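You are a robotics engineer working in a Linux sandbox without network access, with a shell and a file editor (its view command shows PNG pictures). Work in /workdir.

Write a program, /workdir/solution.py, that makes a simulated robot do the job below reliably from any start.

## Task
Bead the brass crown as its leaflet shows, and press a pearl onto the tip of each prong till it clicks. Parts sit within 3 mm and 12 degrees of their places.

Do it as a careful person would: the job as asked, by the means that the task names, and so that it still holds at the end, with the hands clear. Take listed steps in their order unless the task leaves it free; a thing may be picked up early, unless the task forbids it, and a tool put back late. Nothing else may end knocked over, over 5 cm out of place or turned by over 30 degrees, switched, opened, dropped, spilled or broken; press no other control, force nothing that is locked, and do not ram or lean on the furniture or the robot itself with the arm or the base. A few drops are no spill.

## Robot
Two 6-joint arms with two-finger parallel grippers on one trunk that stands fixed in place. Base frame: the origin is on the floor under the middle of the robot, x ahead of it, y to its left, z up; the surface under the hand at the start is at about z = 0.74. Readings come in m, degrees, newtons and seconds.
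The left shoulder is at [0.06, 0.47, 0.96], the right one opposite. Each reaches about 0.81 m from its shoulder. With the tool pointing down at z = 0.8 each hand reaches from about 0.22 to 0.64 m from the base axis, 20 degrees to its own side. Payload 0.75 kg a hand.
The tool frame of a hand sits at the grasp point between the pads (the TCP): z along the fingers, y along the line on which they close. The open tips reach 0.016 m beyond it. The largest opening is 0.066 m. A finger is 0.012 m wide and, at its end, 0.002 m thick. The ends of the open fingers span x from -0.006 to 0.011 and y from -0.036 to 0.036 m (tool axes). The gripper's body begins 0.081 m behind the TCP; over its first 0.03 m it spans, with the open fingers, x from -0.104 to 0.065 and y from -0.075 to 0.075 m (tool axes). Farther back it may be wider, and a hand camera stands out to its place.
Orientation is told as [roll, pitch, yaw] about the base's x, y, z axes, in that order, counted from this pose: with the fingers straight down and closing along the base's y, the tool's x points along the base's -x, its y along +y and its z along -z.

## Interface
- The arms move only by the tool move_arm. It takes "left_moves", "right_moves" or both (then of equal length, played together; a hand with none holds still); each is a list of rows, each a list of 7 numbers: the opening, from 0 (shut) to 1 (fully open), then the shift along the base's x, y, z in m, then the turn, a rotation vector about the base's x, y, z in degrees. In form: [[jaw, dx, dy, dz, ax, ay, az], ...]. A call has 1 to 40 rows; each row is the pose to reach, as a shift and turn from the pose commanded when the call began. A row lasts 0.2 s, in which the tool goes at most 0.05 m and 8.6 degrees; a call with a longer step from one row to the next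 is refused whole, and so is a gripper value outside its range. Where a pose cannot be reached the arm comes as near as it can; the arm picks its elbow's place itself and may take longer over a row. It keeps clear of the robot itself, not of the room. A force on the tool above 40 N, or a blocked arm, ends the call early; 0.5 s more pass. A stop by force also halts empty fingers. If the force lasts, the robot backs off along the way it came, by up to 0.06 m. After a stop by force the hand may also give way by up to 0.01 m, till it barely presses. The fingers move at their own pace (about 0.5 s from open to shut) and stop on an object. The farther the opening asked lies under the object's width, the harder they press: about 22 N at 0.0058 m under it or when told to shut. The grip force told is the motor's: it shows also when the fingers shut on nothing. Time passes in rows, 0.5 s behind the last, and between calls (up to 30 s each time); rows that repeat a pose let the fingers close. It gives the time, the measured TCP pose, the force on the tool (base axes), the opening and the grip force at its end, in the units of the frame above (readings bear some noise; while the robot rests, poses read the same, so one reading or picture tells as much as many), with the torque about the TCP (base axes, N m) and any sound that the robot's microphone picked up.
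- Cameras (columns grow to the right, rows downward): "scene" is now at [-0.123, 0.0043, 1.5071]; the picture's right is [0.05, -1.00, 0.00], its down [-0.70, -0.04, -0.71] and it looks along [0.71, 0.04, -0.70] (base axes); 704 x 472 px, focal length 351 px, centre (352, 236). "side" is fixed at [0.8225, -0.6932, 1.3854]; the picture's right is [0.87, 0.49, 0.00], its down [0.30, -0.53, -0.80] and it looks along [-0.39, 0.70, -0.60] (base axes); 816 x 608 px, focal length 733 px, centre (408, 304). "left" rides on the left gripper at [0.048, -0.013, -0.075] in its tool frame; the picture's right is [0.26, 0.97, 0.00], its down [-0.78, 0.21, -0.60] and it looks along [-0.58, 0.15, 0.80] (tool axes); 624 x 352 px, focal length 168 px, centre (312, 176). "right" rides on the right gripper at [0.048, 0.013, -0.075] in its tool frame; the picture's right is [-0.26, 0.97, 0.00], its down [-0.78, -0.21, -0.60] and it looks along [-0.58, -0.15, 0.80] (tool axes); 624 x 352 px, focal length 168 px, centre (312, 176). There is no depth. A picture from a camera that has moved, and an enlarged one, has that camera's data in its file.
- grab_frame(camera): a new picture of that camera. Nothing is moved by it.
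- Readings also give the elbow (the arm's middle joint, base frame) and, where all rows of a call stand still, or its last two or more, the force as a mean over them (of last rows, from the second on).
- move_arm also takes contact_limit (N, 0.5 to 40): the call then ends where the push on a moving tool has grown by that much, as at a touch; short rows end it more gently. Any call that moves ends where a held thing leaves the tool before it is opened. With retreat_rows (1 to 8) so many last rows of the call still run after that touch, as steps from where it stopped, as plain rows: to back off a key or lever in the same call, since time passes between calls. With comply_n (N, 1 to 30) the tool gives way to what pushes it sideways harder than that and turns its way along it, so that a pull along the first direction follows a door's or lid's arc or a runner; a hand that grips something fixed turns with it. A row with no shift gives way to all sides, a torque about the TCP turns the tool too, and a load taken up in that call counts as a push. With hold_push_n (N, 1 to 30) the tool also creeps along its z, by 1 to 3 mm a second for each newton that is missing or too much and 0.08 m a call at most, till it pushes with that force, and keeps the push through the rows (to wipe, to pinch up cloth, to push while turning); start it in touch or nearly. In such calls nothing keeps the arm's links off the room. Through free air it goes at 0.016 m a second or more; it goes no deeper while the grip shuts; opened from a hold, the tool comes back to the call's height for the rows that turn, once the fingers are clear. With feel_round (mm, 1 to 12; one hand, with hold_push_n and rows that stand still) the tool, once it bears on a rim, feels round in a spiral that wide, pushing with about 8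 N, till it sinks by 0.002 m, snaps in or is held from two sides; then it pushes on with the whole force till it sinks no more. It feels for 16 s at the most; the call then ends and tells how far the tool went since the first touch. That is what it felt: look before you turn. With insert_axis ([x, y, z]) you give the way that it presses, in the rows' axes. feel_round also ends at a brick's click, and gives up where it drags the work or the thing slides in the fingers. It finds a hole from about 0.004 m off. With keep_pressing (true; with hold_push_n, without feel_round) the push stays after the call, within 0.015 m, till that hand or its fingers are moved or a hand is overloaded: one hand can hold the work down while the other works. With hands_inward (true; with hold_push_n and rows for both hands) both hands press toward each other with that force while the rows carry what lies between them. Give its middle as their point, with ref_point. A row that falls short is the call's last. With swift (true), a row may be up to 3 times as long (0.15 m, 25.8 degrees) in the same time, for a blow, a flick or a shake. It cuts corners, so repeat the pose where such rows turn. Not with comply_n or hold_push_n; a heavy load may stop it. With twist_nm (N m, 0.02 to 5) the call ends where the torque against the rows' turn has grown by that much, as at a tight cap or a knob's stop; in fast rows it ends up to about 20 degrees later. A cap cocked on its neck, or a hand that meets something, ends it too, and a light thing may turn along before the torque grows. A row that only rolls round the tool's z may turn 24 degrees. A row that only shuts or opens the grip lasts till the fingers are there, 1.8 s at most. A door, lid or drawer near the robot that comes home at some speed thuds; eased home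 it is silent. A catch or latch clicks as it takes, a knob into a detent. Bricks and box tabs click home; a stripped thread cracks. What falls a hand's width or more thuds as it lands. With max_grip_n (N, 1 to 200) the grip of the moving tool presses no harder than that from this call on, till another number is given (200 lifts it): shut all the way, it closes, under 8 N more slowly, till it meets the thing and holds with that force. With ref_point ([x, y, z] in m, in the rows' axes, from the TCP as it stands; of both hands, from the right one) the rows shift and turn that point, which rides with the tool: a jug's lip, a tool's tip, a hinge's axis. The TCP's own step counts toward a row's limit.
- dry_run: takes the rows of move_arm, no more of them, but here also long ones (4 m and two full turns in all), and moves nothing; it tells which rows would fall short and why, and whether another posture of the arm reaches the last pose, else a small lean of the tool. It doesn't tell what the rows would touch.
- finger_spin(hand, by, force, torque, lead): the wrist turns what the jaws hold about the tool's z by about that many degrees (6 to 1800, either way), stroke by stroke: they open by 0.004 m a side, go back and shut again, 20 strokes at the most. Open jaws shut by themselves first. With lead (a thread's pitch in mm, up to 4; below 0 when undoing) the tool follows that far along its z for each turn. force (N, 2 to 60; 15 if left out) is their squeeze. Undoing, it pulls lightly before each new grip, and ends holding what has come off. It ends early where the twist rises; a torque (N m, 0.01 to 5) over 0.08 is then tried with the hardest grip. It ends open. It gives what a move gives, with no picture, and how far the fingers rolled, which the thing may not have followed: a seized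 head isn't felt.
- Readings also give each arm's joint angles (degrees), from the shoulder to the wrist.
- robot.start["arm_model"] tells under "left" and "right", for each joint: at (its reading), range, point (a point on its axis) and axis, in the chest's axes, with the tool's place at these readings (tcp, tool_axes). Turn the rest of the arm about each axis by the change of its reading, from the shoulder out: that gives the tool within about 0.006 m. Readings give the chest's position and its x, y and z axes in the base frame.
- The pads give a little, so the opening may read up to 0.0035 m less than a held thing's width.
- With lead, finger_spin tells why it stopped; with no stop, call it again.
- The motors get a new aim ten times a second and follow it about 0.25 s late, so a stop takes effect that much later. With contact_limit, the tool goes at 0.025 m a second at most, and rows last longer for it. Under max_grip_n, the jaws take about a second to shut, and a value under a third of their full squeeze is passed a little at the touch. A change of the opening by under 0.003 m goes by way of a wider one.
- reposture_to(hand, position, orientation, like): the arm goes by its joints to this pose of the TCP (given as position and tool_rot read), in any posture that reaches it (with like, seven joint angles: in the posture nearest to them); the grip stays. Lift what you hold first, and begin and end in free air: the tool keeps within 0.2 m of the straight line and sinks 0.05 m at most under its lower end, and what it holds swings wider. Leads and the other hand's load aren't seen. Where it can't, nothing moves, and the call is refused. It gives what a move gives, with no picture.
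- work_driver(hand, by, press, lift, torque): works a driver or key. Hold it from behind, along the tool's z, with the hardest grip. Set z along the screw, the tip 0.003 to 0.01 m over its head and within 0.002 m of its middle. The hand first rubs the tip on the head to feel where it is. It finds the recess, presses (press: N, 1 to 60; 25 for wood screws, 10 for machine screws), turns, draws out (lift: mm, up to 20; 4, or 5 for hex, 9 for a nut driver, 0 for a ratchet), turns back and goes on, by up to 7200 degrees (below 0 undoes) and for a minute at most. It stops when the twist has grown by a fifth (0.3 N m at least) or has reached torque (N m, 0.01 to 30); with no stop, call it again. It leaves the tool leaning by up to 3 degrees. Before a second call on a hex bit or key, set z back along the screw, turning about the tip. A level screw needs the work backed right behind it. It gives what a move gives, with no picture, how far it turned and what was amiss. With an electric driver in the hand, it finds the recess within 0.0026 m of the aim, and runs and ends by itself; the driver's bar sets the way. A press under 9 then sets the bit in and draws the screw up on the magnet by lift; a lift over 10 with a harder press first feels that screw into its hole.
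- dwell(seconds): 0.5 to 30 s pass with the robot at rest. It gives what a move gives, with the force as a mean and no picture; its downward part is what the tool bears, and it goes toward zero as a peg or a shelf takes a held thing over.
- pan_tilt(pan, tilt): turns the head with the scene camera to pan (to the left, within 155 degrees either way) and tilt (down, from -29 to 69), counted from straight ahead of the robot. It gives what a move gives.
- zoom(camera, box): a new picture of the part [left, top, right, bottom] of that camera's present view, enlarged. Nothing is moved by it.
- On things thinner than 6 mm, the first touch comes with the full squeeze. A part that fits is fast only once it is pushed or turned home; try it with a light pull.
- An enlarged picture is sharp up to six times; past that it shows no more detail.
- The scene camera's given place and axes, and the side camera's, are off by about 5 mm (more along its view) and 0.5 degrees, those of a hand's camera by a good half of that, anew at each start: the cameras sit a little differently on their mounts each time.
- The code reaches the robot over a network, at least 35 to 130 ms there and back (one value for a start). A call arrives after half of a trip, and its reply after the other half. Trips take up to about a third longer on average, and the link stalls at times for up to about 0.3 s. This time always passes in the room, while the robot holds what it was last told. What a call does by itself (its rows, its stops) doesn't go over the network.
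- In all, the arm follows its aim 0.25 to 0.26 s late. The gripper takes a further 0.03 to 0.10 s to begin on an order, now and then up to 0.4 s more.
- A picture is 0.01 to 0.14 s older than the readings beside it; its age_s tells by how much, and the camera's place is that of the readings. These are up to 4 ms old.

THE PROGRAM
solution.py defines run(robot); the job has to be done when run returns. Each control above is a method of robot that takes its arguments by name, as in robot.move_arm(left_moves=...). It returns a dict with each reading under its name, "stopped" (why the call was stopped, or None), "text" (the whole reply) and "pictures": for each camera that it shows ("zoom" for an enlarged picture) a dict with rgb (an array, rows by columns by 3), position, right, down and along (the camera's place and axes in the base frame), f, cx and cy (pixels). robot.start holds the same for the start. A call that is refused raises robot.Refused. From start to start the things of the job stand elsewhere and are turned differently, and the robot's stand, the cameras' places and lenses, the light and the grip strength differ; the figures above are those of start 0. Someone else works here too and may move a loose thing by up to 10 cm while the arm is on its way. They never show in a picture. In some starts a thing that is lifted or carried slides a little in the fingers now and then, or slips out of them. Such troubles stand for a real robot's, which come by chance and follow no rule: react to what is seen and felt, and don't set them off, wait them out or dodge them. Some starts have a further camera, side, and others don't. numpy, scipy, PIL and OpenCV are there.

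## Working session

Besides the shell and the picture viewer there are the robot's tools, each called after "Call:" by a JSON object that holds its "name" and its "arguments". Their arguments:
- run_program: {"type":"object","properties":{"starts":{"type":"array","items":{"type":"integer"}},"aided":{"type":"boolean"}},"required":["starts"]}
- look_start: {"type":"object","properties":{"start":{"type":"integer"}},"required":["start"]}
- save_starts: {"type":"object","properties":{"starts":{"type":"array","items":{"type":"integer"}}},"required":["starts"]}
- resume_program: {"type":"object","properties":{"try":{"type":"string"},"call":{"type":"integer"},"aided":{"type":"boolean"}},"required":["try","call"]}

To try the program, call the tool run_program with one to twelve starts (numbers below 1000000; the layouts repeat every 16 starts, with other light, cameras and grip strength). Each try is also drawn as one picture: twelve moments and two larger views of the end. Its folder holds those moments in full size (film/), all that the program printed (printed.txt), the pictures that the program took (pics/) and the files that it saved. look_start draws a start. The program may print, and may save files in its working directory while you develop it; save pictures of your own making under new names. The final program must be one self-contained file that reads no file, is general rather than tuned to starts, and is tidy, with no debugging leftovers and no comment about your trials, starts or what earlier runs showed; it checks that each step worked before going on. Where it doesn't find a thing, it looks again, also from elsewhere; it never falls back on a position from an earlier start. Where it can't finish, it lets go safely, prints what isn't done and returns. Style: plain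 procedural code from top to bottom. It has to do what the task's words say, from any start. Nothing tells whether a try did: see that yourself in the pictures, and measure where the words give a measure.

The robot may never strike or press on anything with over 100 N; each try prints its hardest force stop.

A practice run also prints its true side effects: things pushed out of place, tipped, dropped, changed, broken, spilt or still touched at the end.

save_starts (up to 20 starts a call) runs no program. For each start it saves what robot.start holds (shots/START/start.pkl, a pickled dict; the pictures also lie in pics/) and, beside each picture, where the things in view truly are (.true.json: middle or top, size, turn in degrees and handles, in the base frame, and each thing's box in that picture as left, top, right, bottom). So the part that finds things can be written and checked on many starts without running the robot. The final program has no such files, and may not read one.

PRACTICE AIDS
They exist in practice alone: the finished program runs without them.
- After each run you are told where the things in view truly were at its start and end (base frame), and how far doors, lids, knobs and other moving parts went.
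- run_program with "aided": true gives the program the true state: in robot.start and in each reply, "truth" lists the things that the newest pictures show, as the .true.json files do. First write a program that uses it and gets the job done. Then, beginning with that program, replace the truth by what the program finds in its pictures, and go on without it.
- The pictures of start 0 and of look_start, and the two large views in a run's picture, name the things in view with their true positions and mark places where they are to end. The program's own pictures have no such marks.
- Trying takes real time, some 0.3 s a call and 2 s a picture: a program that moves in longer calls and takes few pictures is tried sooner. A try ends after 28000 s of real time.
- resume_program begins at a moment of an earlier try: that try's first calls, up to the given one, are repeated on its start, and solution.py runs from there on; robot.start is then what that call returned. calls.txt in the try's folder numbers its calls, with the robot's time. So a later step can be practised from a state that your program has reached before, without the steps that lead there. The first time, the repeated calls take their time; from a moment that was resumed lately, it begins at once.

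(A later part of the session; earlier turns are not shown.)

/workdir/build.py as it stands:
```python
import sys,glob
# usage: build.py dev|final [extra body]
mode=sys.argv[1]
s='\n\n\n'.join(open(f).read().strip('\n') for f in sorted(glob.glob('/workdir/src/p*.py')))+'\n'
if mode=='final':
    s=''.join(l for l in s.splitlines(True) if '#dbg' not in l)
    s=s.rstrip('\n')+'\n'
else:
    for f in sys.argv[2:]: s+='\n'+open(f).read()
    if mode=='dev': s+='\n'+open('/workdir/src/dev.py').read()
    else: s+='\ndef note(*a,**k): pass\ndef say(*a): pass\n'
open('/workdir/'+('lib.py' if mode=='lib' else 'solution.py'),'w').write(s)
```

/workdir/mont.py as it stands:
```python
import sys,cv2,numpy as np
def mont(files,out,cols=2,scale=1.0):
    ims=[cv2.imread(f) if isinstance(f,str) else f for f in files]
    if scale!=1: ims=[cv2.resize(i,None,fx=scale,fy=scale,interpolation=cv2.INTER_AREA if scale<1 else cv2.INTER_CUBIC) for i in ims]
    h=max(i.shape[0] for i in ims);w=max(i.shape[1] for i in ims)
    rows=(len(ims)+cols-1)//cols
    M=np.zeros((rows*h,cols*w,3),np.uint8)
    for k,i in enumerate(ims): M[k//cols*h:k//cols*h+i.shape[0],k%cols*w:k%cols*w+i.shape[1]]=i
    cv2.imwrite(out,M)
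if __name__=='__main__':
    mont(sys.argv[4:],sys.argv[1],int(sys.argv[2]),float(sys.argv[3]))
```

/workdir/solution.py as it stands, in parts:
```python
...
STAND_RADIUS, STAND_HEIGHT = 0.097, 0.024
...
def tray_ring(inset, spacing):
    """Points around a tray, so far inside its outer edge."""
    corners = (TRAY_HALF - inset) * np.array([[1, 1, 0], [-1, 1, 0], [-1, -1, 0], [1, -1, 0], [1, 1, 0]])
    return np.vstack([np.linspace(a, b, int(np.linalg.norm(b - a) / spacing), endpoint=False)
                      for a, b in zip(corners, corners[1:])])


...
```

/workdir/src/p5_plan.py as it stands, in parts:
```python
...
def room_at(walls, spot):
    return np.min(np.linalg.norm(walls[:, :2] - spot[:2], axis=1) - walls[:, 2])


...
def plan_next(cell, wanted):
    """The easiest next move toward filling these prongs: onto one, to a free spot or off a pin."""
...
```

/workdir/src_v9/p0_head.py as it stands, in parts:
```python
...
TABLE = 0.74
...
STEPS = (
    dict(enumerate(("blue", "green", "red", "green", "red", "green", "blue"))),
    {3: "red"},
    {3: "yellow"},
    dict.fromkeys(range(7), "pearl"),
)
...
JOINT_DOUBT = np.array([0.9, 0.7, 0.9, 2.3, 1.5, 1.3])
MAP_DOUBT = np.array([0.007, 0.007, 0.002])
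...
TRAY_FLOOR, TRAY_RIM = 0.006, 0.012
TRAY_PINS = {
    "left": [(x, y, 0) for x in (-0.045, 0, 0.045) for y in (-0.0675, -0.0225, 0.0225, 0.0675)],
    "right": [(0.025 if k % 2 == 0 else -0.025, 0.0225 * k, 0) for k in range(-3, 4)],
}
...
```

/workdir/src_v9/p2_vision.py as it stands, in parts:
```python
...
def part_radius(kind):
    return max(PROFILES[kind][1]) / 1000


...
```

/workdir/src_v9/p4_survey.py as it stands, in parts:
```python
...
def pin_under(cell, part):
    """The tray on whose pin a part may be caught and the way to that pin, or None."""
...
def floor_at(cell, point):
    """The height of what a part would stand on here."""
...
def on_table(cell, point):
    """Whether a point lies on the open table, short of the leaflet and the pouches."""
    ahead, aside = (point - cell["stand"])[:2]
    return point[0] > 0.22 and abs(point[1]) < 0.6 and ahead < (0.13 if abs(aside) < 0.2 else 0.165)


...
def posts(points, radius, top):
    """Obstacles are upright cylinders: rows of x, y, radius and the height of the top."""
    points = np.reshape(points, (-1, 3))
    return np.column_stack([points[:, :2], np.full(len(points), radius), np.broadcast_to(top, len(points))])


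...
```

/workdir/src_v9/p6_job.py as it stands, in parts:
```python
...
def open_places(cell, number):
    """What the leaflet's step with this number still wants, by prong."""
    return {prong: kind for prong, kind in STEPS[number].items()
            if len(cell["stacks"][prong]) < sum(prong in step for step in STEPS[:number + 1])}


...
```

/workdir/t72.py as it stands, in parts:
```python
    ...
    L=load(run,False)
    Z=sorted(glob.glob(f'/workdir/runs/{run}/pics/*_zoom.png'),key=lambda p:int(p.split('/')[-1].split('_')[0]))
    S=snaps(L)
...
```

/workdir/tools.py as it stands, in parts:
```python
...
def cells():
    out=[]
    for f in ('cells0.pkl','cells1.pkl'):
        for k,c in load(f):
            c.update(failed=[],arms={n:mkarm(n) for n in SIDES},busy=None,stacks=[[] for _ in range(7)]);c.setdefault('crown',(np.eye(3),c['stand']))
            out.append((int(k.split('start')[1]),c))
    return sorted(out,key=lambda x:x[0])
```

Call:
{"name": "run_program", "arguments": {"starts": [104,105,106,107,108,109,110,111]}}

```text
start 104: the program ran to its end; ended at 870 s after 483 calls; force stops 0; side effects: none; picture: runs/077_start104/film.png
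truly, at the start (base frame, m): blue crown bead middle [0.664, 0.264, 0.747], turned 135.0 degrees; green crown bead middle [0.362, 0.22, 0.747], turned 166.0 degrees; red crown bead middle [0.521, 0.297, 0.755], turned 75.0 degrees; green crown bead middle [0.439, 0.162, 0.747], turned -133.0 degrees; red crown bead middle [0.633, 0.119, 0.749], turned 39.0 degrees; yellow crown bead middle [0.467, 0.267, 0.745], turned -75.0 degrees; red crown bead middle [0.562, 0.229, 0.755], turned 61.0 degrees; green crown bead middle [0.617, 0.379, 0.747], turned -129.0 degrees; blue crown bead middle [0.572, 0.384, 0.747], turned 163.0 degrees; pearl middle [0.477, -0.12, 0.747], turned -17.0 degrees; pearl middle [0.437, 0.027, 0.747], turned -40.0 degrees; pearl middle [0.61, -0.189, 0.753], turned -177.0 degrees; pearl middle [0.434, -0.102, 0.747], turned -56.0 degrees; pearl middle [0.386, -0.029, 0.747], turned 170.0 degrees; pearl middle [0.498, -0.342, 0.753], turned -62.0 degrees; pearl middle [0.616, -0.131, 0.747], turned -144.0 degrees
truly, at the end (base frame, m): blue crown bead middle [0.559, -0.078, 0.789], turned 83.0 degrees; green crown bead middle [0.523, 0.058, 0.789], turned 167.0 degrees; red crown bead middle [0.502, -0.038, 0.791], turned -18.0 degrees; green crown bead middle [0.526, -0.064, 0.789], turned -157.0 degrees; red crown bead middle [0.493, -0.004, 0.806], turned 50.0 degrees; yellow crown bead middle [0.493, -0.003, 0.821], turned -92.0 degrees; red crown bead middle [0.5, 0.031, 0.791], turned 31.0 degrees; green crown bead middle [0.493, -0.004, 0.789], turned -156.0 degrees; blue crown bead middle [0.556, 0.072, 0.789], turned 135.0 degrees; pearl middle [0.493, -0.003, 0.835], turned -15.0 degrees; pearl middle [0.559, -0.077, 0.805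], turned -43.0 degrees; pearl middle [0.523, 0.059, 0.805], turned -135.0 degrees; pearl middle [0.502, -0.038, 0.809], turned -65.0 degrees; pearl middle [0.526, -0.064, 0.805], turned 156.0 degrees; pearl middle [0.501, 0.031, 0.809], turned -87.0 degrees; pearl middle [0.556, 0.073, 0.805], turned -126.0 degrees
The crown is beaded and every pearl is pressed home.

start 105: the program ran to its end; ended at 891 s after 493 calls; force stops 0; side effects: none; picture: runs/077_start105/film.png
truly, at the start (base frame, m): blue crown bead middle [0.442, 0.151, 0.747], turned -79.0 degrees; green crown bead middle [0.393, 0.227, 0.747], turned 106.0 degrees; red crown bead middle [0.545, 0.221, 0.755], turned -111.0 degrees; green crown bead middle [0.468, 0.278, 0.747], turned -58.0 degrees; red crown bead middle [0.407, 0.289, 0.749], turned 99.0 degrees; yellow crown bead middle [0.668, 0.249, 0.745], turned 99.0 degrees; red crown bead middle [0.563, 0.398, 0.749], turned -73.0 degrees; green crown bead middle [0.52, 0.389, 0.747], turned 28.0 degrees; blue crown bead middle [0.604, 0.172, 0.753], turned 102.0 degrees; pearl middle [0.413, -0.26, 0.747], turned -106.0 degrees; pearl middle [0.642, -0.328, 0.753], turned -137.0 degrees; pearl middle [0.427, 0.006, 0.747], turned 132.0 degrees; pearl middle [0.519, -0.244, 0.753], turned 149.0 degrees; pearl middle [0.666, -0.271, 0.747], turned 7.0 degrees; pearl middle [0.436, -0.149, 0.747], turned 169.0 degrees; pearl middle [0.634, -0.283, 0.753], turned -103.0 degrees
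truly, at the end (base frame, m): blue crown bead middle [0.554, -0.074, 0.789], turned -98.0 degrees; green crown bead middle [0.522, -0.059, 0.789], turned 75.0 degrees; red crown bead middle [0.499, -0.032, 0.791], turned -138.0 degrees; green crown bead middle [0.524, 0.064, 0.789], turned -76.0 degrees; red crown bead middle [0.492, 0.002, 0.806], turned 79.0 degrees; yellow crown bead middle [0.492, 0.002, 0.821], turned 55.0 degrees; red crown bead middle [0.501, 0.037, 0.791], turned -110.0 degrees; green crown bead middle [0.492, 0.003, 0.789], turned -5.0 degrees; blue crown bead middle [0.557, 0.076, 0.789], turned 83.0 degrees; pearl middle [0.492, 0.003, 0.835], turned -89.0 degrees; pearl middle [0.525, 0.063, 0.805], turned -87.0 degrees; pearl middle [0.554, -0.074, 0.805], turned 125.0 degrees; pearl middle [0.558, 0.076, 0.805], turned -154.0 degrees; pearl middle [0.501, 0.037, 0.809], turned 53.0 degrees; pearl middle [0.522, -0.059, 0.805], turned 169.0 degrees; pearl middle [0.499, -0.032, 0.809], turned -69.0 degrees
The crown is beaded and every pearl is pressed home.

start 106: the program ran to its end; ended at 1122 s after 545 calls; force stops 0; side effects: none; picture: runs/077_start106/film.png
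truly, at the start (base frame, m): blue crown bead middle [0.701, 0.291, 0.747], turned 83.0 degrees; green crown bead middle [0.53, 0.299, 0.753], turned 48.0 degrees; red crown bead middle [0.415, 0.012, 0.749], turned -14.0 degrees; green crown bead middle [0.43, 0.387, 0.747], turned 77.0 degrees; red crown bead middle [0.619, 0.272, 0.756], turned -94.0 degrees; red crown bead middle [0.635, 0.449, 0.749], turned -78.0 degrees; green crown bead middle [0.41, 0.051, 0.747], turned 117.0 degrees; blue crown bead middle [0.433, 0.263, 0.747], turned -119.0 degrees; pearl middle [0.572, -0.076, 0.747], turned -66.0 degrees; pearl middle [0.352, -0.129, 0.747], turned 24.0 degrees; pearl middle [0.503, -0.376, 0.747], turned -73.0 degrees; pearl middle [0.583, -0.346, 0.747], turned -137.0 degrees; pearl middle [0.614, -0.211, 0.753], turned -114.0 degrees; pearl middle [0.452, -0.285, 0.747], turned -67.0 degrees; pearl middle [0.525, -0.259, 0.753], turned 11.0 degrees; brass crown middle [0.568, 0.05, 0.796], turned -90.0 degrees
truly, at the end (base frame, m): blue crown bead middle [0.56, 0.125, 0.789], turned 56.0 degrees; green crown bead middle [0.526, 0.113, 0.789], turned 54.0 degrees; red crown bead middle [0.501, 0.018, 0.791], turned -23.0 degrees; green crown bead middle [0.494, 0.052, 0.789], turned 51.0 degrees; red crown bead middle [0.494, 0.052, 0.806], turned -93.0 degrees; red crown bead middle [0.502, 0.087, 0.791], turned -118.0 degrees; green crown bead middle [0.523, -0.01, 0.789], turned 106.0 degrees; blue crown bead middle [0.555, -0.024, 0.789], turned -148.0 degrees; pearl middle [0.503, 0.087, 0.809], turned -78.0 degrees; pearl middle [0.56, 0.126, 0.805], turned 34.0 degrees; pearl middle [0.494, 0.053, 0.835], turned -35.0 degrees;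 pearl middle [0.501, 0.018, 0.809], turned -105.0 degrees; pearl middle [0.556, -0.024, 0.805], turned -97.0 degrees; pearl middle [0.523, -0.01, 0.805], turned -46.0 degrees; pearl middle [0.526, 0.113, 0.805], turned 23.0 degrees; orange crown bead middle [0.584, 0.348, 0.755], turned 53.0 degrees
The crown is beaded and every pearl is pressed home.

start 107: the program ran to its end; ended at 908 s after 510 calls; force stops 0; side effects: none; picture: runs/077_start107/film.png
truly, at the start (base frame, m): blue crown bead middle [0.505, 0.251, 0.753], turned 165.0 degrees; green crown bead middle [0.543, 0.143, 0.753], turned 104.0 degrees; red crown bead middle [0.642, 0.323, 0.749], turned -122.0 degrees; green crown bead middle [0.709, 0.22, 0.747], turned 26.0 degrees; red crown bead middle [0.507, 0.178, 0.755], turned -85.0 degrees; yellow crown bead middle [0.53, 0.08, 0.745], turned 28.0 degrees; red crown bead middle [0.452, 0.113, 0.749], turned -41.0 degrees; green crown bead middle [0.579, 0.164, 0.753], turned 126.0 degrees; blue crown bead middle [0.558, 0.355, 0.747], turned -89.0 degrees; pearl middle [0.456, 0.073, 0.747], turned 4.0 degrees; pearl middle [0.582, -0.207, 0.753], turned -47.0 degrees; pearl middle [0.364, -0.285, 0.747], turned 86.0 degrees; pearl middle [0.518, -0.332, 0.753], turned -119.0 degrees; pearl middle [0.663, -0.268, 0.747], turned 67.0 degrees; pearl middle [0.401, -0.097, 0.747], turned -70.0 degrees; pearl middle [0.406, -0.25, 0.747], turned -83.0 degrees
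truly, at the end (base frame, m): blue crown bead middle [0.554, -0.125, 0.789], turned 110.0 degrees; green crown bead middle [0.524, 0.012, 0.789], turned 92.0 degrees; red crown bead middle [0.501, -0.014, 0.791], turned -158.0 degrees; green crown bead middle [0.521, -0.111, 0.789], turned -20.0 degrees; red crown bead middle [0.491, -0.049, 0.806], turned -133.0 degrees; yellow crown bead middle [0.491, -0.049, 0.821], turned 57.0 degrees; red crown bead middle [0.499, -0.084, 0.791], turned -64.0 degrees; green crown bead middle [0.491, -0.049, 0.789], turned 128.0 degrees; blue crown bead middle [0.557, 0.025, 0.789], turned -122.0 degrees; pearl middle [0.557, 0.025, 0.805], turned 3.0 degrees; pearl middle [0.524, 0.012, 0.805], turned -79.0 degrees; pearl middle [0.499, -0.084, 0.809], turned 101.0 degrees; pearl middle [0.492, -0.049, 0.835], turned -83.0 degrees; pearl middle [0.501, -0.015, 0.809], turned 117.0 degrees; pearl middle [0.554, -0.125, 0.805], turned -63.0 degrees; pearl middle [0.522, -0.111, 0.805], turned -78.0 degrees
The crown is beaded and every pearl is pressed home.

start 108: the program ran to its end; ended at 842 s after 468 calls; force stops 0; side effects: none; picture: runs/077_start108/film.png
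truly, at the start (base frame, m): blue crown bead middle [0.623, 0.349, 0.747], turned -92.0 degrees; green crown bead middle [0.686, 0.271, 0.747], turned 170.0 degrees; red crown bead middle [0.518, 0.274, 0.755], turned -63.0 degrees; green crown bead middle [0.421, 0.092, 0.747], turned -33.0 degrees; red crown bead middle [0.428, 0.018, 0.749], turned 119.0 degrees; yellow crown bead middle [0.36, 0.281, 0.745], turned -55.0 degrees; red crown bead middle [0.411, -0.089, 0.749], turned 101.0 degrees; green crown bead middle [0.483, 0.229, 0.747], turned 153.0 degrees; blue crown bead middle [0.572, 0.371, 0.747], turned 28.0 degrees; pearl middle [0.431, -0.224, 0.747], turned -136.0 degrees; pearl middle [0.578, -0.458, 0.747], turned -175.0 degrees; pearl middle [0.689, -0.288, 0.747], turned -176.0 degrees; pearl middle [0.514, -0.326, 0.753], turned 56.0 degrees; pearl middle [0.406, -0.023, 0.747], turned 103.0 degrees; pearl middle [0.621, -0.363, 0.753], turned -73.0 degrees; pearl middle [0.438, -0.266, 0.747], turned -38.0 degrees
truly, at the end (base frame, m): blue crown bead middle [0.556, 0.026, 0.789], turned -117.0 degrees; green crown bead middle [0.491, -0.047, 0.789], turned 145.0 degrees; red crown bead middle [0.491, -0.047, 0.806], turned -15.0 degrees; green crown bead middle [0.524, 0.013, 0.789], turned -35.0 degrees; red crown bead middle [0.5, -0.013, 0.791], turned 130.0 degrees; yellow crown bead middle [0.491, -0.047, 0.821], turned -77.0 degrees; red crown bead middle [0.499, -0.083, 0.791], turned 100.0 degrees; green crown bead middle [0.521, -0.11, 0.789], turned 89.0 degrees; blue crown bead middle [0.554, -0.124, 0.789], turned -53.0 degrees; pearl middle [0.524, 0.013, 0.805], turned -111.0 degrees; pearl middle [0.491, -0.048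, 0.835], turned -131.0 degrees; pearl middle [0.499, -0.083, 0.809], turned -151.0 degrees; pearl middle [0.554, -0.124, 0.805], turned 106.0 degrees; pearl middle [0.557, 0.026, 0.805], turned 120.0 degrees; pearl middle [0.5, -0.014, 0.809], turned 3.0 degrees; pearl middle [0.521, -0.11, 0.805], turned -30.0 degrees
The crown is beaded and every pearl is pressed home.

start 109: the program ran to its end; ended at 957 s after 521 calls; force stops 0; side effects: none; picture: runs/077_start109/film.png
truly, at the start (base frame, m): blue crown bead middle [0.613, 0.332, 0.747], turned 60.0 degrees; green crown bead middle [0.655, 0.369, 0.747], turned -18.0 degrees; red crown bead middle [0.423, 0.092, 0.749], turned 166.0 degrees; green crown bead middle [0.575, 0.337, 0.747], turned 130.0 degrees; red crown bead middle [0.517, 0.159, 0.755], turned 157.0 degrees; yellow crown bead middle [0.462, 0.158, 0.745], turned -13.0 degrees; red crown bead middle [0.551, 0.073, 0.749], turned 29.0 degrees; green crown bead middle [0.619, 0.116, 0.753], turned 63.0 degrees; blue crown bead middle [0.412, -0.171, 0.747], turned -79.0 degrees; pearl middle [0.385, -0.311, 0.747], turned 1.0 degrees; pearl middle [0.527, -0.317, 0.753], turned 124.0 degrees; pearl middle [0.327, -0.226, 0.747], turned -135.0 degrees; pearl middle [0.529, -0.242, 0.753], turned 164.0 degrees; pearl middle [0.412, -0.216, 0.747], turned -128.0 degrees; pearl middle [0.58, -0.463, 0.747], turned -10.0 degrees; pearl middle [0.548, -0.183, 0.753], turned 16.0 degrees
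truly, at the end (base frame, m): blue crown bead middle [0.561, 0.026, 0.789], turned 18.0 degrees; green crown bead middle [0.491, -0.044, 0.789], turned -51.0 degrees; red crown bead middle [0.503, -0.009, 0.791], turned 163.0 degrees; green crown bead middle [0.528, 0.016, 0.789], turned 98.0 degrees; red crown bead middle [0.497, -0.078, 0.791], turned 98.0 degrees; yellow crown bead middle [0.492, -0.043, 0.821], turned -31.0 degrees; red crown bead middle [0.492, -0.044, 0.806], turned 57.0 degrees; green crown bead middle [0.518, -0.107, 0.789], turned 36.0 degrees; blue crown bead middle [0.549, -0.123, 0.789], turned -90.0 degrees; pearl middle [0.497, -0.079, 0.809], turned 18.0 degrees; pearl middle [0.528, 0.015, 0.805], turned -180.0 degrees; pearl middle [0.518, -0.107, 0.805], turned -140.0 degrees; pearl middle [0.502, -0.01, 0.809], turned -145.0 degrees; pearl middle [0.55, -0.123, 0.805], turned -117.0 degrees; pearl middle [0.492, -0.044, 0.835], turned 34.0 degrees; pearl middle [0.561, 0.026, 0.805], turned 5.0 degrees
The crown is beaded and every pearl is pressed home.

start 110: the program ran to its end; ended at 795 s after 452 calls; force stops 0; side effects: none; picture: runs/077_start110/film.png
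truly, at the start (base frame, m): blue crown bead middle [0.643, 0.429, 0.747], turned 168.0 degrees; green crown bead middle [0.373, 0.272, 0.747], turned 150.0 degrees; red crown bead middle [0.375, -0.03, 0.749], turned -38.0 degrees; green crown bead middle [0.411, 0.049, 0.747], turned -167.0 degrees; red crown bead middle [0.518, 0.332, 0.755], turned -31.0 degrees; yellow crown bead middle [0.421, 0.319, 0.745], turned -103.0 degrees; red crown bead middle [0.583, 0.444, 0.749], turned 64.0 degrees; green crown bead middle [0.464, 0.188, 0.747], turned -6.0 degrees; blue crown bead middle [0.469, 0.445, 0.747], turned 3.0 degrees; pearl middle [0.379, -0.214, 0.747], turned 104.0 degrees; pearl middle [0.385, -0.154, 0.747], turned 168.0 degrees; pearl middle [0.42, -0.135, 0.747], turned -86.0 degrees; pearl middle [0.593, -0.224, 0.753], turned 161.0 degrees; pearl middle [0.468, -0.113, 0.747], turned 8.0 degrees; pearl middle [0.421, -0.207, 0.747], turned 30.0 degrees; pearl middle [0.6, -0.125, 0.753], turned -52.0 degrees
truly, at the end (base frame, m): blue crown bead middle [0.555, -0.025, 0.789], turned 117.0 degrees; green crown bead middle [0.494, 0.052, 0.789], turned 153.0 degrees; red crown bead middle [0.5, 0.017, 0.791], turned -47.0 degrees; green crown bead middle [0.523, -0.011, 0.789], turned -179.0 degrees; red crown bead middle [0.493, 0.051, 0.806], turned -81.0 degrees; yellow crown bead middle [0.493, 0.051, 0.821], turned -123.0 degrees; red crown bead middle [0.503, 0.086, 0.791], turned 25.0 degrees; green crown bead middle [0.526, 0.113, 0.789], turned -14.0 degrees; blue crown bead middle [0.559, 0.125, 0.789], turned -40.0 degrees; pearl middle [0.501, 0.017, 0.809], turned 118.0 degrees; pearl middle [0.555, -0.025, 0.805], turned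 174.0 degrees; pearl middle [0.559, 0.125, 0.805], turned -71.0 degrees; pearl middle [0.493, 0.052, 0.835], turned -172.0 degrees; pearl middle [0.526, 0.112, 0.805], turned 32.0 degrees; pearl middle [0.523, -0.011, 0.805], turned 37.0 degrees; pearl middle [0.502, 0.086, 0.809], turned -74.0 degrees
The crown is beaded and every pearl is pressed home.

start 111: the program ran to its end; ended at 1127 s after 582 calls; force stops 0; side effects: none; picture: runs/077_start111/film.png
truly, at the start (base frame, m): blue crown bead middle [0.627, 0.201, 0.753], turned 136.0 degrees; green crown bead middle [0.634, 0.332, 0.753], turned -152.0 degrees; red crown bead middle [0.392, 0.193, 0.749], turned -83.0 degrees; green crown bead middle [0.645, 0.249, 0.753], turned -6.0 degrees; red crown bead middle [0.446, 0.353, 0.749], turned 90.0 degrees; yellow crown bead middle [0.432, 0.189, 0.745], turned -155.0 degrees; red crown bead middle [0.436, 0.252, 0.749], turned 82.0 degrees; green crown bead middle [0.65, 0.378, 0.747], turned -120.0 degrees; blue crown bead middle [0.474, 0.424, 0.747], turned -93.0 degrees; pearl middle [0.462, -0.068, 0.747], turned 49.0 degrees; pearl middle [0.532, -0.074, 0.747], turned 58.0 degrees; pearl middle [0.39, -0.134, 0.747], turned 98.0 degrees; pearl middle [0.508, -0.191, 0.753], turned -21.0 degrees; pearl middle [0.57, -0.114, 0.753], turned 165.0 degrees; pearl middle [0.4, -0.283, 0.747], turned -171.0 degrees; pearl middle [0.461, -0.339, 0.747], turned -87.0 degrees
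truly, at the end (base frame, m): blue crown bead middle [0.556, -0.024, 0.789], turned 99.0 degrees; green crown bead middle [0.523, -0.011, 0.789], turned -178.0 degrees; red crown bead middle [0.5, 0.016, 0.791], turned -103.0 degrees; green crown bead middle [0.491, 0.051, 0.789], turned -62.0 degrees; red crown bead middle [0.499, 0.085, 0.791], turned 66.0 degrees; yellow crown bead middle [0.491, 0.05, 0.821], turned -157.0 degrees; red crown bead middle [0.491, 0.05, 0.806], turned 68.0 degrees; green crown bead middle [0.522, 0.112, 0.789], turned -83.0 degrees; blue crown bead middle [0.554, 0.126, 0.789], turned -103.0 degrees; pearl middle [0.556, -0.024, 0.805], turned 54.0 degrees; pearl middle [0.499, 0.085, 0.809], turned 27.0 degrees; pearl middle [0.523, -0.011, 0.805], turned 105.0 degrees; pearl middle [0.522, 0.112, 0.805], turned 31.0 degrees; pearl middle [0.555, 0.126, 0.805], turned 155.0 degrees; pearl middle [0.5, 0.016, 0.809], turned -150.0 degrees; pearl middle [0.491, 0.05, 0.835], turned -50.0 degrees
The crown is beaded and every pearl is pressed home.
```

View /workdir/runs/076_start96/film.png

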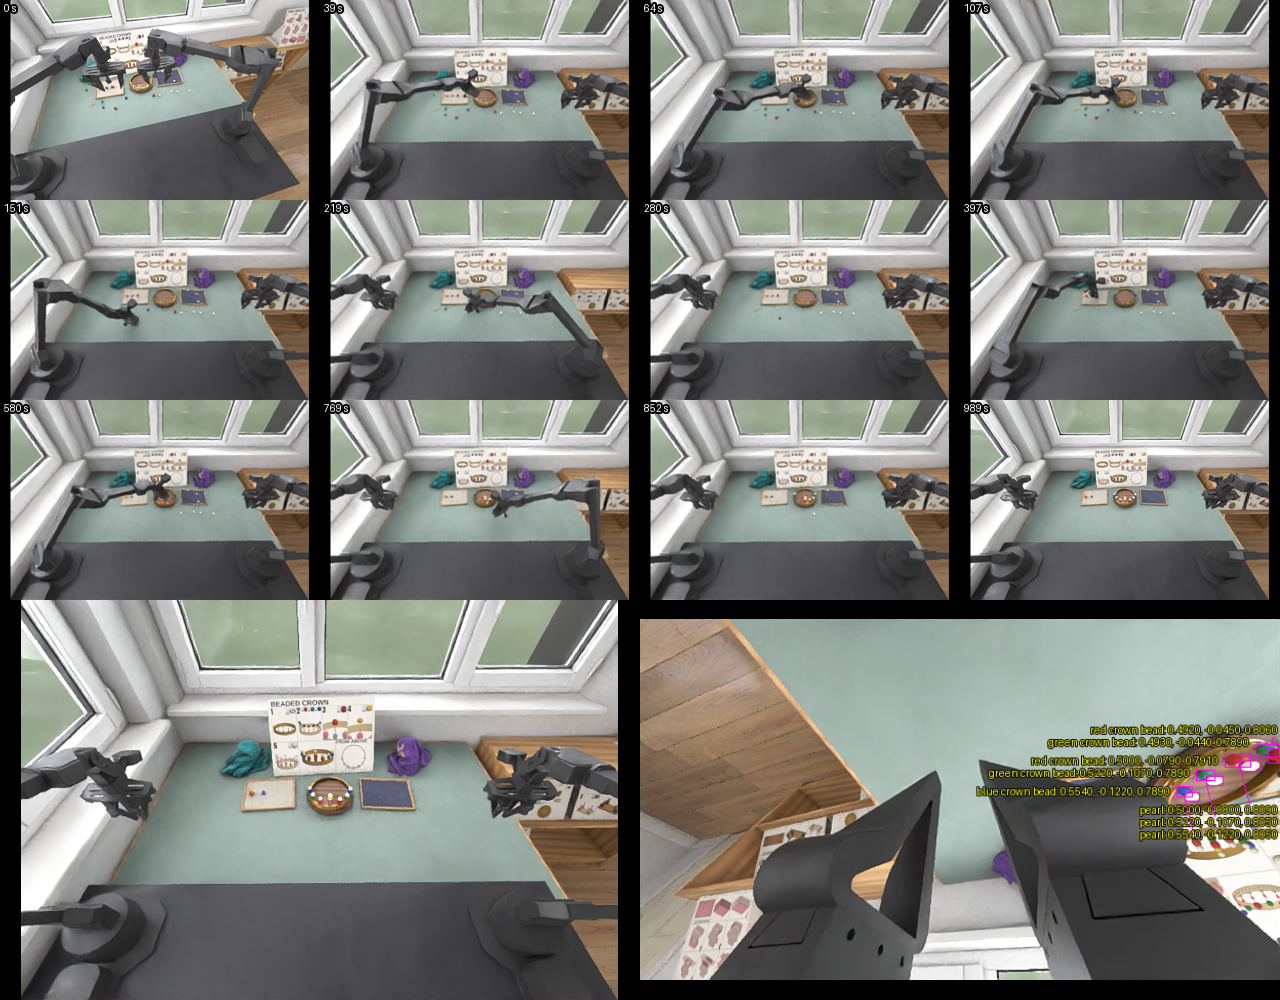

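```bash
cd /workdir; cat > t73.py <<'E'
import glob,cv2,numpy as np,sys,json
R=sorted([d for p in sys.argv[1:] for d in glob.glob(f'runs/{p}*')],key=lambda d:int(d.split('start')[1]))
A=[];B=[]
for d in R:
    Z=sorted(glob.glob(d+'/pics/*_zoom.png'),key=lambda p:int(p.split('/')[-1].split('_')[0]))
    im=cv2.imread(Z[-4]);h,w=im.shape[:2]
    im=cv2.resize(im[:,(w-h)//2-10:(w+h)//2+10],(340,326),interpolation=cv2.INTER_AREA);cv2.putText(im,d.split('start')[1],(4,20),0,.7,(0,0,255),2);A.append(im)
    F=sorted(glob.glob(d+'/film/*'))
    if d==R[0]: print([f.split('/')[-1] for f in F])
    im=np.hstack([cv2.resize(cv2.imread(z),(240,160),interpolation=cv2.INTER_AREA) for z in Z[-3:]]);cv2.putText(im,d.split('start')[1],(4,20),0,.7,(0,0,255),2);B.append(im)
def grid(L,n):
    L=L+[0*L[0]]*(-len(L)%n);return np.vstack([np.hstack(L[i:i+n]) for i in range(0,len(L),n)])
cv2.imwrite('pics/ends_crown.png',grid(A,4));cv2.imwrite('pics/ends_table.png',grid(B,2))
E
python3 t73.py 076 077
```

```text
['00_0s.png', '01_39s.png', '02_64s.png', '03_107s.png', '04_151s.png', '05_219s.png', '06_280s.png', '07_397s.png', '08_580s.png', '09_769s.png', '10_852s.png', '11_989s.png']
```

View /workdir/pics/ends_crown.png

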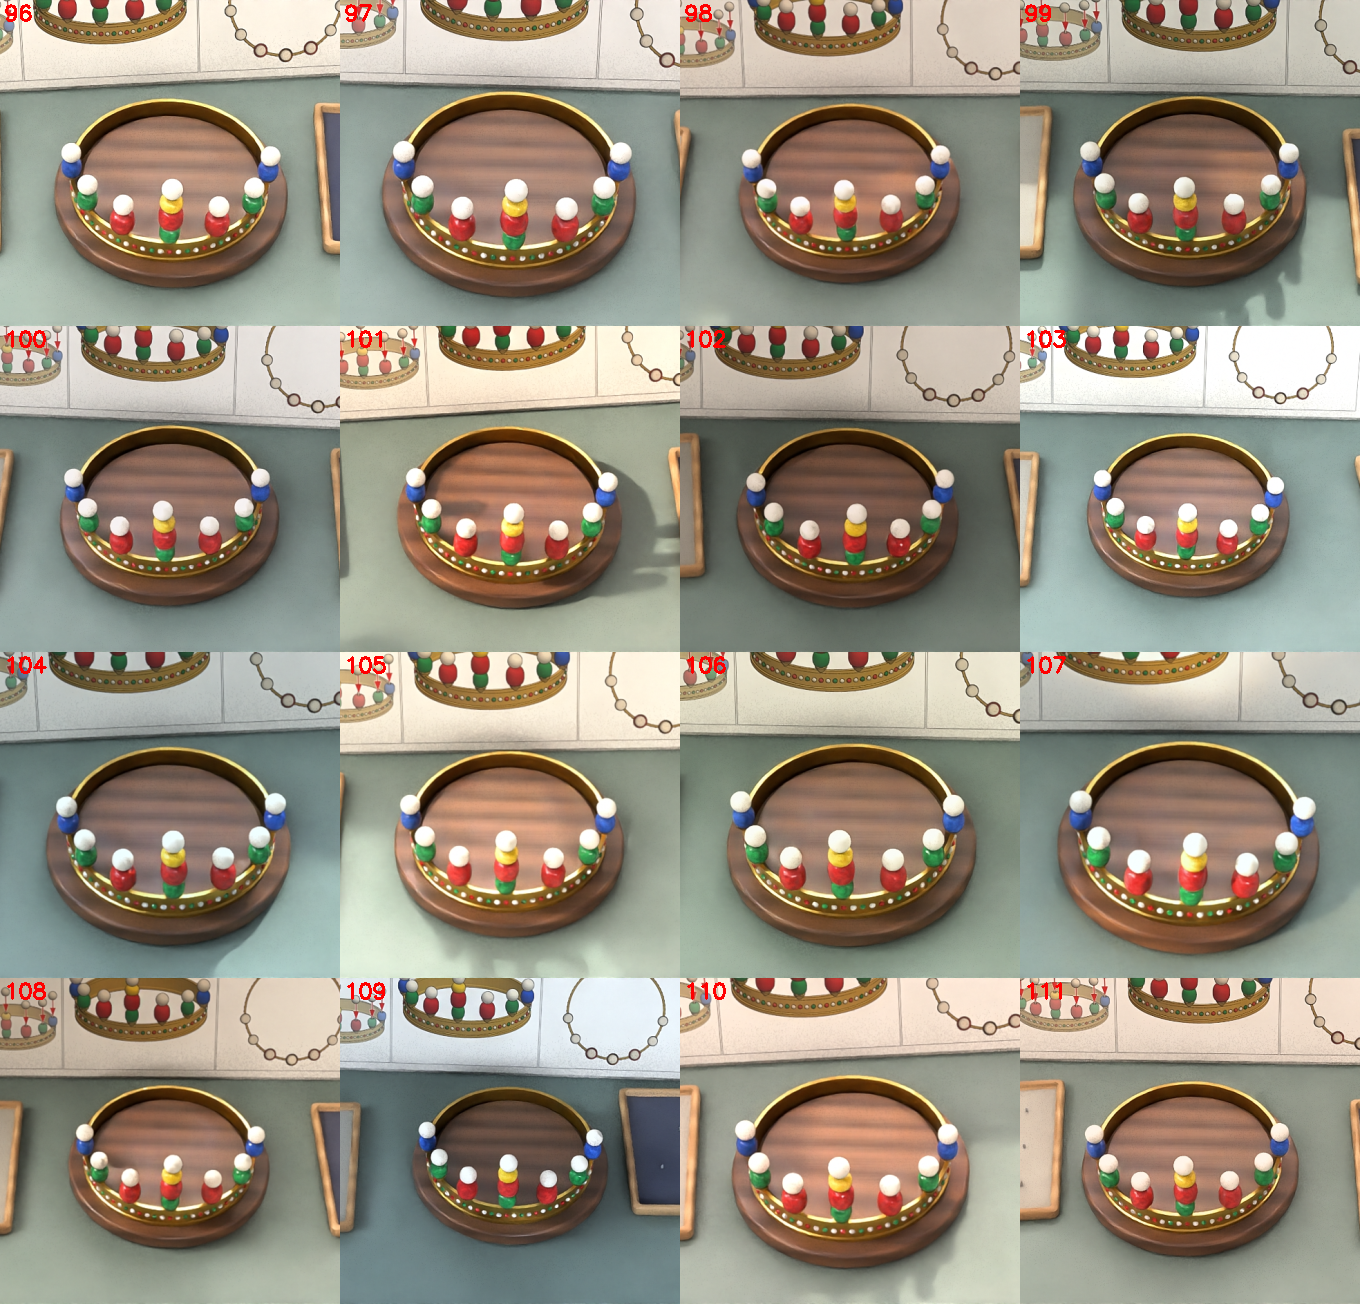

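View /workdir/pics/ends_table.png

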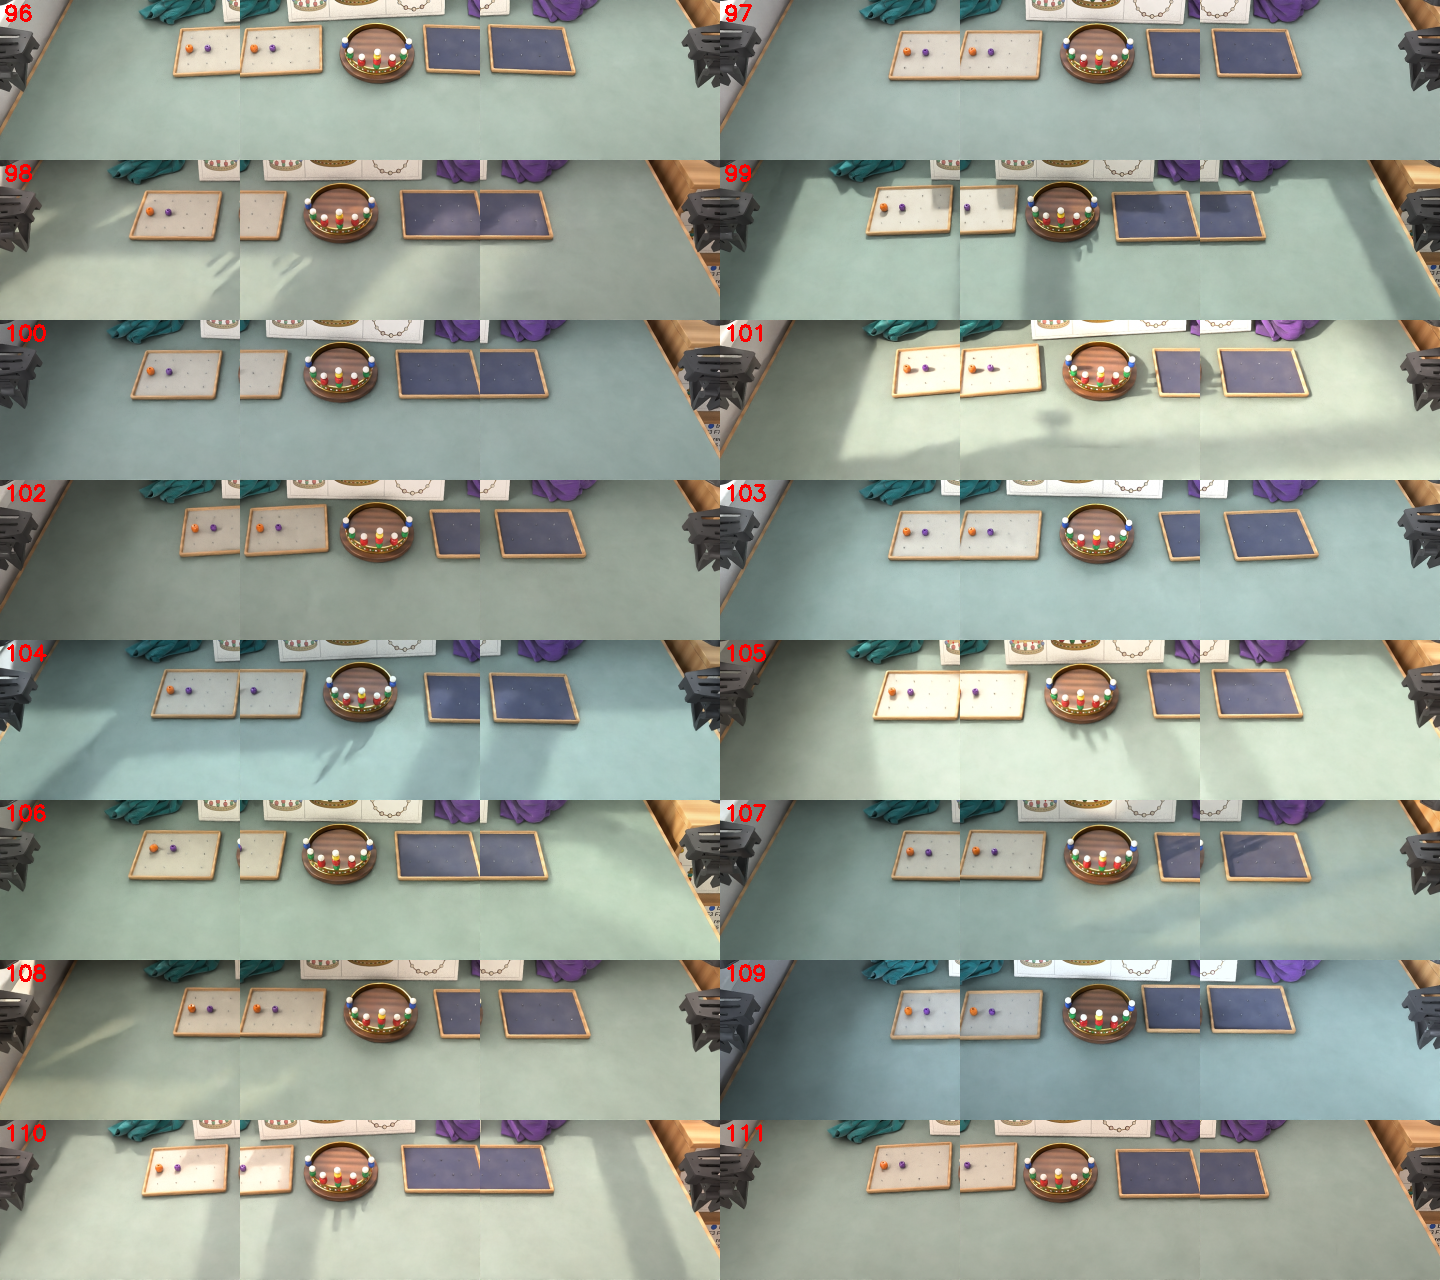

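```bash
cd /workdir; python3 build.py lib; cmp solution.py final_v9.py && echo same; grep -l "default_rng\|np.random" t*.py; cat > t74.py <<'E'
from tools import *
C=cells()
print(C[0][1].keys(), list(C[0][1]['trays']) if isinstance(C[0][1]['trays'],dict) else type(C[0][1]['trays']))
sep=[];rim=[];st=[];reach=[];P=[]
for k,c in C:
    ps=[p for p in c['parts']]
    F=np.array([p['foot'] for p in ps])
    tr=list(c['trays'].values()) if isinstance(c['trays'],dict) else c['trays']
    ring=np.vstack([tray_ring(0.004,0.002)@a.T+m for a,m in tr])
    for i,p in enumerate(ps):
        if p['kind'] in('orange','purple'): continue
        d=np.linalg.norm((F-F[i])[:,:2],axis=1);d[i]=9;sep.append(d.min())
        rim.append(np.linalg.norm((ring-F[i])[:,:2],axis=1).min()-0.004)
        st.append(np.linalg.norm((F[i]-c['stand'])[:2])-STAND_RADIUS)
        reach.append(min(np.hypot(F[i][0]-.06,F[i][1]-s*.47) for s in(1,-1)))
        P.append(np.hypot(*F[i][:2]))
for n,v in dict(sep=sep,rim=rim,stand=st).items(): print(n,np.sort(v)[[0,1,2,4,8,16,32]].round(4))
print('reach',np.sort(reach)[-6:],'base',np.sort(P)[:4],np.sort(P)[-4:])
print([(k,round(c['stand'][1],3)) for k,c in C])
E
python3 t74.py
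```

```text
same
dict_keys(['crown', 'stand', 'stacks', 'busy', 'trays', 'furniture', 'parts', 'failed', 'arms']) ['left', 'right']
sep [0.0337 0.0345 0.0345 0.0347 0.0389 0.0409 0.0447]
rim [0.0051 0.0065 0.0068 0.0073 0.009  0.0118 0.0155]
stand [-0.0266 -0.0251 -0.0213 -0.0203  0.0283  0.0371  0.0603]
reach [0.6791 0.6796 0.6804 0.6884 0.6985 0.7069] base [0.3514 0.3659 0.3701 0.3738] [0.7798 0.784  0.786  0.8   ]
[(0, np.float64(-0.055)), (1, np.float64(-0.045)), (2, np.float64(0.044)), (3, np.float64(0.053)), (4, np.float64(0.049)), (5, np.float64(-0.037)), (6, np.float64(-0.037)), (7, np.float64(-0.06)), (8, np.float64(0.0)), (9, np.float64(-0.003)), (10, np.float64(0.047)), (11, np.float64(-0.048)), (12, np.float64(-0.049)), (13, np.float64(-0.056)), (14, np.float64(0.05)), (15, np.float64(0.048))]
```

```bash
cd /workdir; cat > t75.py <<'E'
from tools import *
import sys,copy,time
def base_cells():
    out=[]
    for k,c in cells():
        c['parts']=[p for p in c['parts'] if np.linalg.norm((p['foot']-c['stand'])[:2])>0.11]
        fur=c['furniture'];fur=fur[fur[:,2]>0.001]
        c['furniture']=np.vstack([fur]+[posts(np.array(TRAY_PINS[n])@a.T+m,0.0005,TABLE+TRAY_FLOOR+0.004) for n,(a,m) in c['trays'].items()])
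        for a in c['arms'].values(): a.update(bias=np.zeros(6),shift=np.zeros(3))
        c.update(homes=dict(c['trays']),loosened=[],empty=[]);out.append(c)
    return out
C=base_cells()
pool={b:[p['foot']-c['stand'] for c in C for p in c['parts'] if (p['kind']=='pearl')==b and p['kind'] not in('orange','purple')] for b in(False,True)}
def synth(seed):
    rng=np.random.default_rng(seed);c=copy.deepcopy(C[seed%16])
    for a in c['arms'].values(): a.update(bias=rng.normal(size=6)*JOINT_DOUBT,shift=rng.normal(size=3)*MAP_DOUBT*0.6)
    c['parts']=[p for p in c['parts'] if p['kind'] in('orange','purple')]
    fur=c['furniture'];fur=fur[fur[:,2]>0.001]
    for kind in [k for s in STEPS for k in s.values()]:
        while 1:
            P=pool[kind=='pearl'];f=c['stand']+P[rng.integers(len(P))]+rng.normal(size=3)*0.025
            if not 0.35<np.hypot(*f[:2])<0.802 or f[0]<0.325 or not on_table(c,f): continue
            if room_at(fur,f)<part_radius(kind)+0.001 or np.linalg.norm((f-c['stand'])[:2])<STAND_RADIUS+0.025: continue
            if any(np.linalg.norm((f-p['foot'])[:2])<0.034 for p in c['parts']): continue
            f[2]=floor_at(c,f);p=dict(kind=kind,foot=f,score=.7,doubt=.022)
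            if pin_under(c,p) and rng.random()<0.7: continue
            c['parts'].append(p);break
    return c
def simulate(c,seed):
    n=0;rel=0
    while 1:
        number=next((k for k in range(4) if open_places(c,k)),None)
        if number is None: return True,rel
        plan=plan_next(c,open_places(c,number));n+=1
        if plan['cost']==np.inf or n>45:
            print(seed,'STUCK',open_places(c,number),[(p['kind'],p['foot'].round(3),bool(pin_under(c,p)),p.get('relayed')) for p in c['parts'] if p['kind'] in open_places(c,number).values()],flush=True);return False,rel
        p=plan['part']
        if min(plan['take']['room'],plan['leave']['room'])<0.001: print(seed,'tight',p['kind'],p['foot'].round(3),'rooms %.1f %.1f'%(1000*plan['take']['room'],1000*plan['leave']['room']),'tilt',plan['take']['tilt'],plan.get('prong',plan.get('tray')),flush=True)
        c['parts']=[q for q in c['parts'] if q is not p];c['busy']=plan['take']['arm']
        if 'prong' in plan: c['stacks'][plan['prong']].append(p['kind'])
        else:
            rel+=1;p.update(foot=plan['leave']['foot'],relayed=p.get('relayed',0)+('tray' not in plan));c['parts'].insert(0,p)
            if 'tray' in plan: c['loosened'].append(p['kind'])
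if __name__=='__main__':
    t=time.time();R=[simulate(synth(s),s) for s in range(int(sys.argv[1]),int(sys.argv[2]))]
    print(sum(r[0] for r in R),'of',len(R),'relays',np.mean([r[1] for r in R]),'t',round(time.time()-t))
E
export OMP_NUM_THREADS=1 OPENBLAS_NUM_THREADS=1; (timeout 560 python3 t75.py 0 40 > s0.txt 2>&1 &) ; timeout 560 python3 t75.py 40 80 > s1.txt 2>&1; sleep 8; cat s0.txt s1.txt | sed 's/array//g' | cut -c1-220
```

```text
1 tight green [0.633 0.168 0.746] rooms 0.9 12.8 tilt 28 None
3 tight green [0.629 0.347 0.746] rooms 0.1 23.5 tilt 40 None
8 tight green [0.662 0.161 0.74 ] rooms -2.0 23.5 tilt 40 None
8 tight yellow [0.583 0.122 0.74 ] rooms -0.4 23.8 tilt 34 3
10 tight green [0.63  0.167 0.74 ] rooms 0.1 41.7 tilt 28 None
15 tight pearl [ 0.576 -0.081  0.74 ] rooms -2.2 21.3 tilt 28 None
17 STUCK {3: 'red'} [('red', ([0.679, 0.113, 0.74 ]), False, None)]
23 STUCK {3: 'red'} [('red', ([0.685, 0.028, 0.74 ]), False, None)]
24 tight green [0.708 0.35  0.74 ] rooms -1.5 10.2 tilt 40 None
24 tight pearl [ 0.526 -0.151  0.74 ] rooms -0.7 33.5 tilt 16 None
26 tight red [0.665 0.339 0.74 ] rooms -0.9 8.2 tilt 34 3
28 tight blue [0.63  0.107 0.746] rooms 0.2 5.6 tilt 42 0
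30 tight pearl [ 0.646 -0.091  0.74 ] rooms -3.9 12.9 tilt 46 None
33 tight red [0.669 0.175 0.74 ] rooms -0.4 8.1 tilt 34 3
34 tight pearl [ 0.679 -0.198  0.74 ] rooms 0.3 33.9 tilt 34 None
39 STUCK {3: 'red'} [('red', ([0.679, 0.087, 0.74 ]), False, None)]
37 of 40 relays 3.825 t 297
40 tight blue [0.656 0.268 0.74 ] rooms -1.3 52.7 tilt 22 None
45 tight yellow [0.67  0.209 0.74 ] rooms -2.2 24.0 tilt 34 3
45 tight pearl [ 0.668 -0.15   0.74 ] rooms -2.7 23.5 tilt 40 None
49 tight yellow [0.515 0.275 0.746] rooms 0.7 24.0 tilt 34 3
51 tight pearl [ 0.502 -0.061  0.74 ] rooms 0.7 8.9 tilt 16 None
53 tight green [0.667 0.213 0.74 ] rooms -2.2 39.3 tilt 28 None
54 tight red [0.641 0.076 0.74 ] rooms -4.3 5.6 tilt 46 3
58 tight green [0.658 0.18  0.74 ] rooms 0.9 43.8 tilt 28 None
59 tight green [0.646 0.235 0.74 ] rooms -0.4 22.7 tilt 16 None
62 tight yellow [0.664 0.321 0.74 ] rooms -0.4 25.2 tilt 16 None
66 tight pearl [ 0.686 -0.168  0.74 ] rooms 0.9 23.5 tilt 40 None
72 tight green [0.658 0.282 0.74 ] rooms 0.0 49.2 tilt 16 None
77 tight green [0.556 0.072 0.74 ] rooms 0.4 31.1 tilt 28 None
79 STUCK {2: 'pearl'} [('pearl', ([ 0.656, -0.059,  0.74 ]), False, None)]
39 of 40 relays 4.45 t 323
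```

```bash
cd /workdir; cat > t76.py <<'E'
from t75 import *
im=np.full((560,1100,3),255,np.uint8)
def px(f): return int(550-1000*f[1]),int(260-1000*f[0])
for c in C:
    for n,(a,m) in c['trays'].items():
        for q in tray_ring(0,0.004)@a.T+m-c['stand']: cv2.circle(im,px(q),0,(150,150,150),-1)
cv2.circle(im,px([0,0]),97,(0,0,0),1)
for k,c in enumerate(C):
    fur=c['furniture'];fur=fur[fur[:,2]>0.001]
    for p in c['parts']:
        if p['kind'] in('orange','purple'): continue
        gap=room_at(fur,p['foot'])-part_radius(p['kind'])
        cv2.circle(im,px(p['foot']-c['stand']),5,(0,0,255) if gap<0.004 else (255,0,0) if p['kind']=='pearl' else (0,150,0),-1 if p['foot'][2]<0.743 else 1)
cv2.imwrite('pics/dist.png',im)
for k,c in enumerate(C): simulate(copy.deepcopy(c),k)
E
OMP_NUM_THREADS=1 python3 t76.py
```

```text
0 tight pearl [ 0.654 -0.241  0.746] rooms -0.3 23.5 tilt 40 None
1 tight pearl [ 0.551 -0.356  0.746] rooms -0.1 33.9 tilt 34 None
3 tight blue [0.638 0.244 0.746] rooms 0.6 12.9 tilt 46 None
3 tight pearl [ 0.618 -0.143  0.746] rooms -0.2 18.0 tilt 40 None
4 tight pearl [ 0.505 -0.148  0.746] rooms 0.4 21.9 tilt 34 None
6 tight red [0.647 0.11  0.746] rooms -2.2 7.2 tilt 38 3
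7 tight green [0.634 0.058 0.74 ] rooms -2.6 12.9 tilt 46 None
8 tight blue [0.66  0.264 0.74 ] rooms 0.7 30.9 tilt 22 None
8 tight red [0.63  0.119 0.74 ] rooms -1.3 7.2 tilt 38 3
9 tight pearl [ 0.641 -0.331  0.746] rooms -0.2 23.5 tilt 40 None
9 tight pearl [ 0.665 -0.273  0.74 ] rooms -1.3 52.7 tilt 22 None
10 tight pearl [ 0.576 -0.08   0.74 ] rooms -2.1 32.6 tilt 28 None
11 tight blue [0.491 0.252 0.746] rooms -0.1 56.3 tilt 16 None
11 tight red [0.494 0.179 0.746] rooms 0.0 8.2 tilt 34 3
11 tight yellow [0.517 0.082 0.74 ] rooms -0.8 16.0 tilt 16 None
12 tight red [0.527 0.276 0.746] rooms -1.8 8.1 tilt 34 3
13 tight green [0.622 0.11  0.746] rooms 0.9 14.9 tilt 34 None
```

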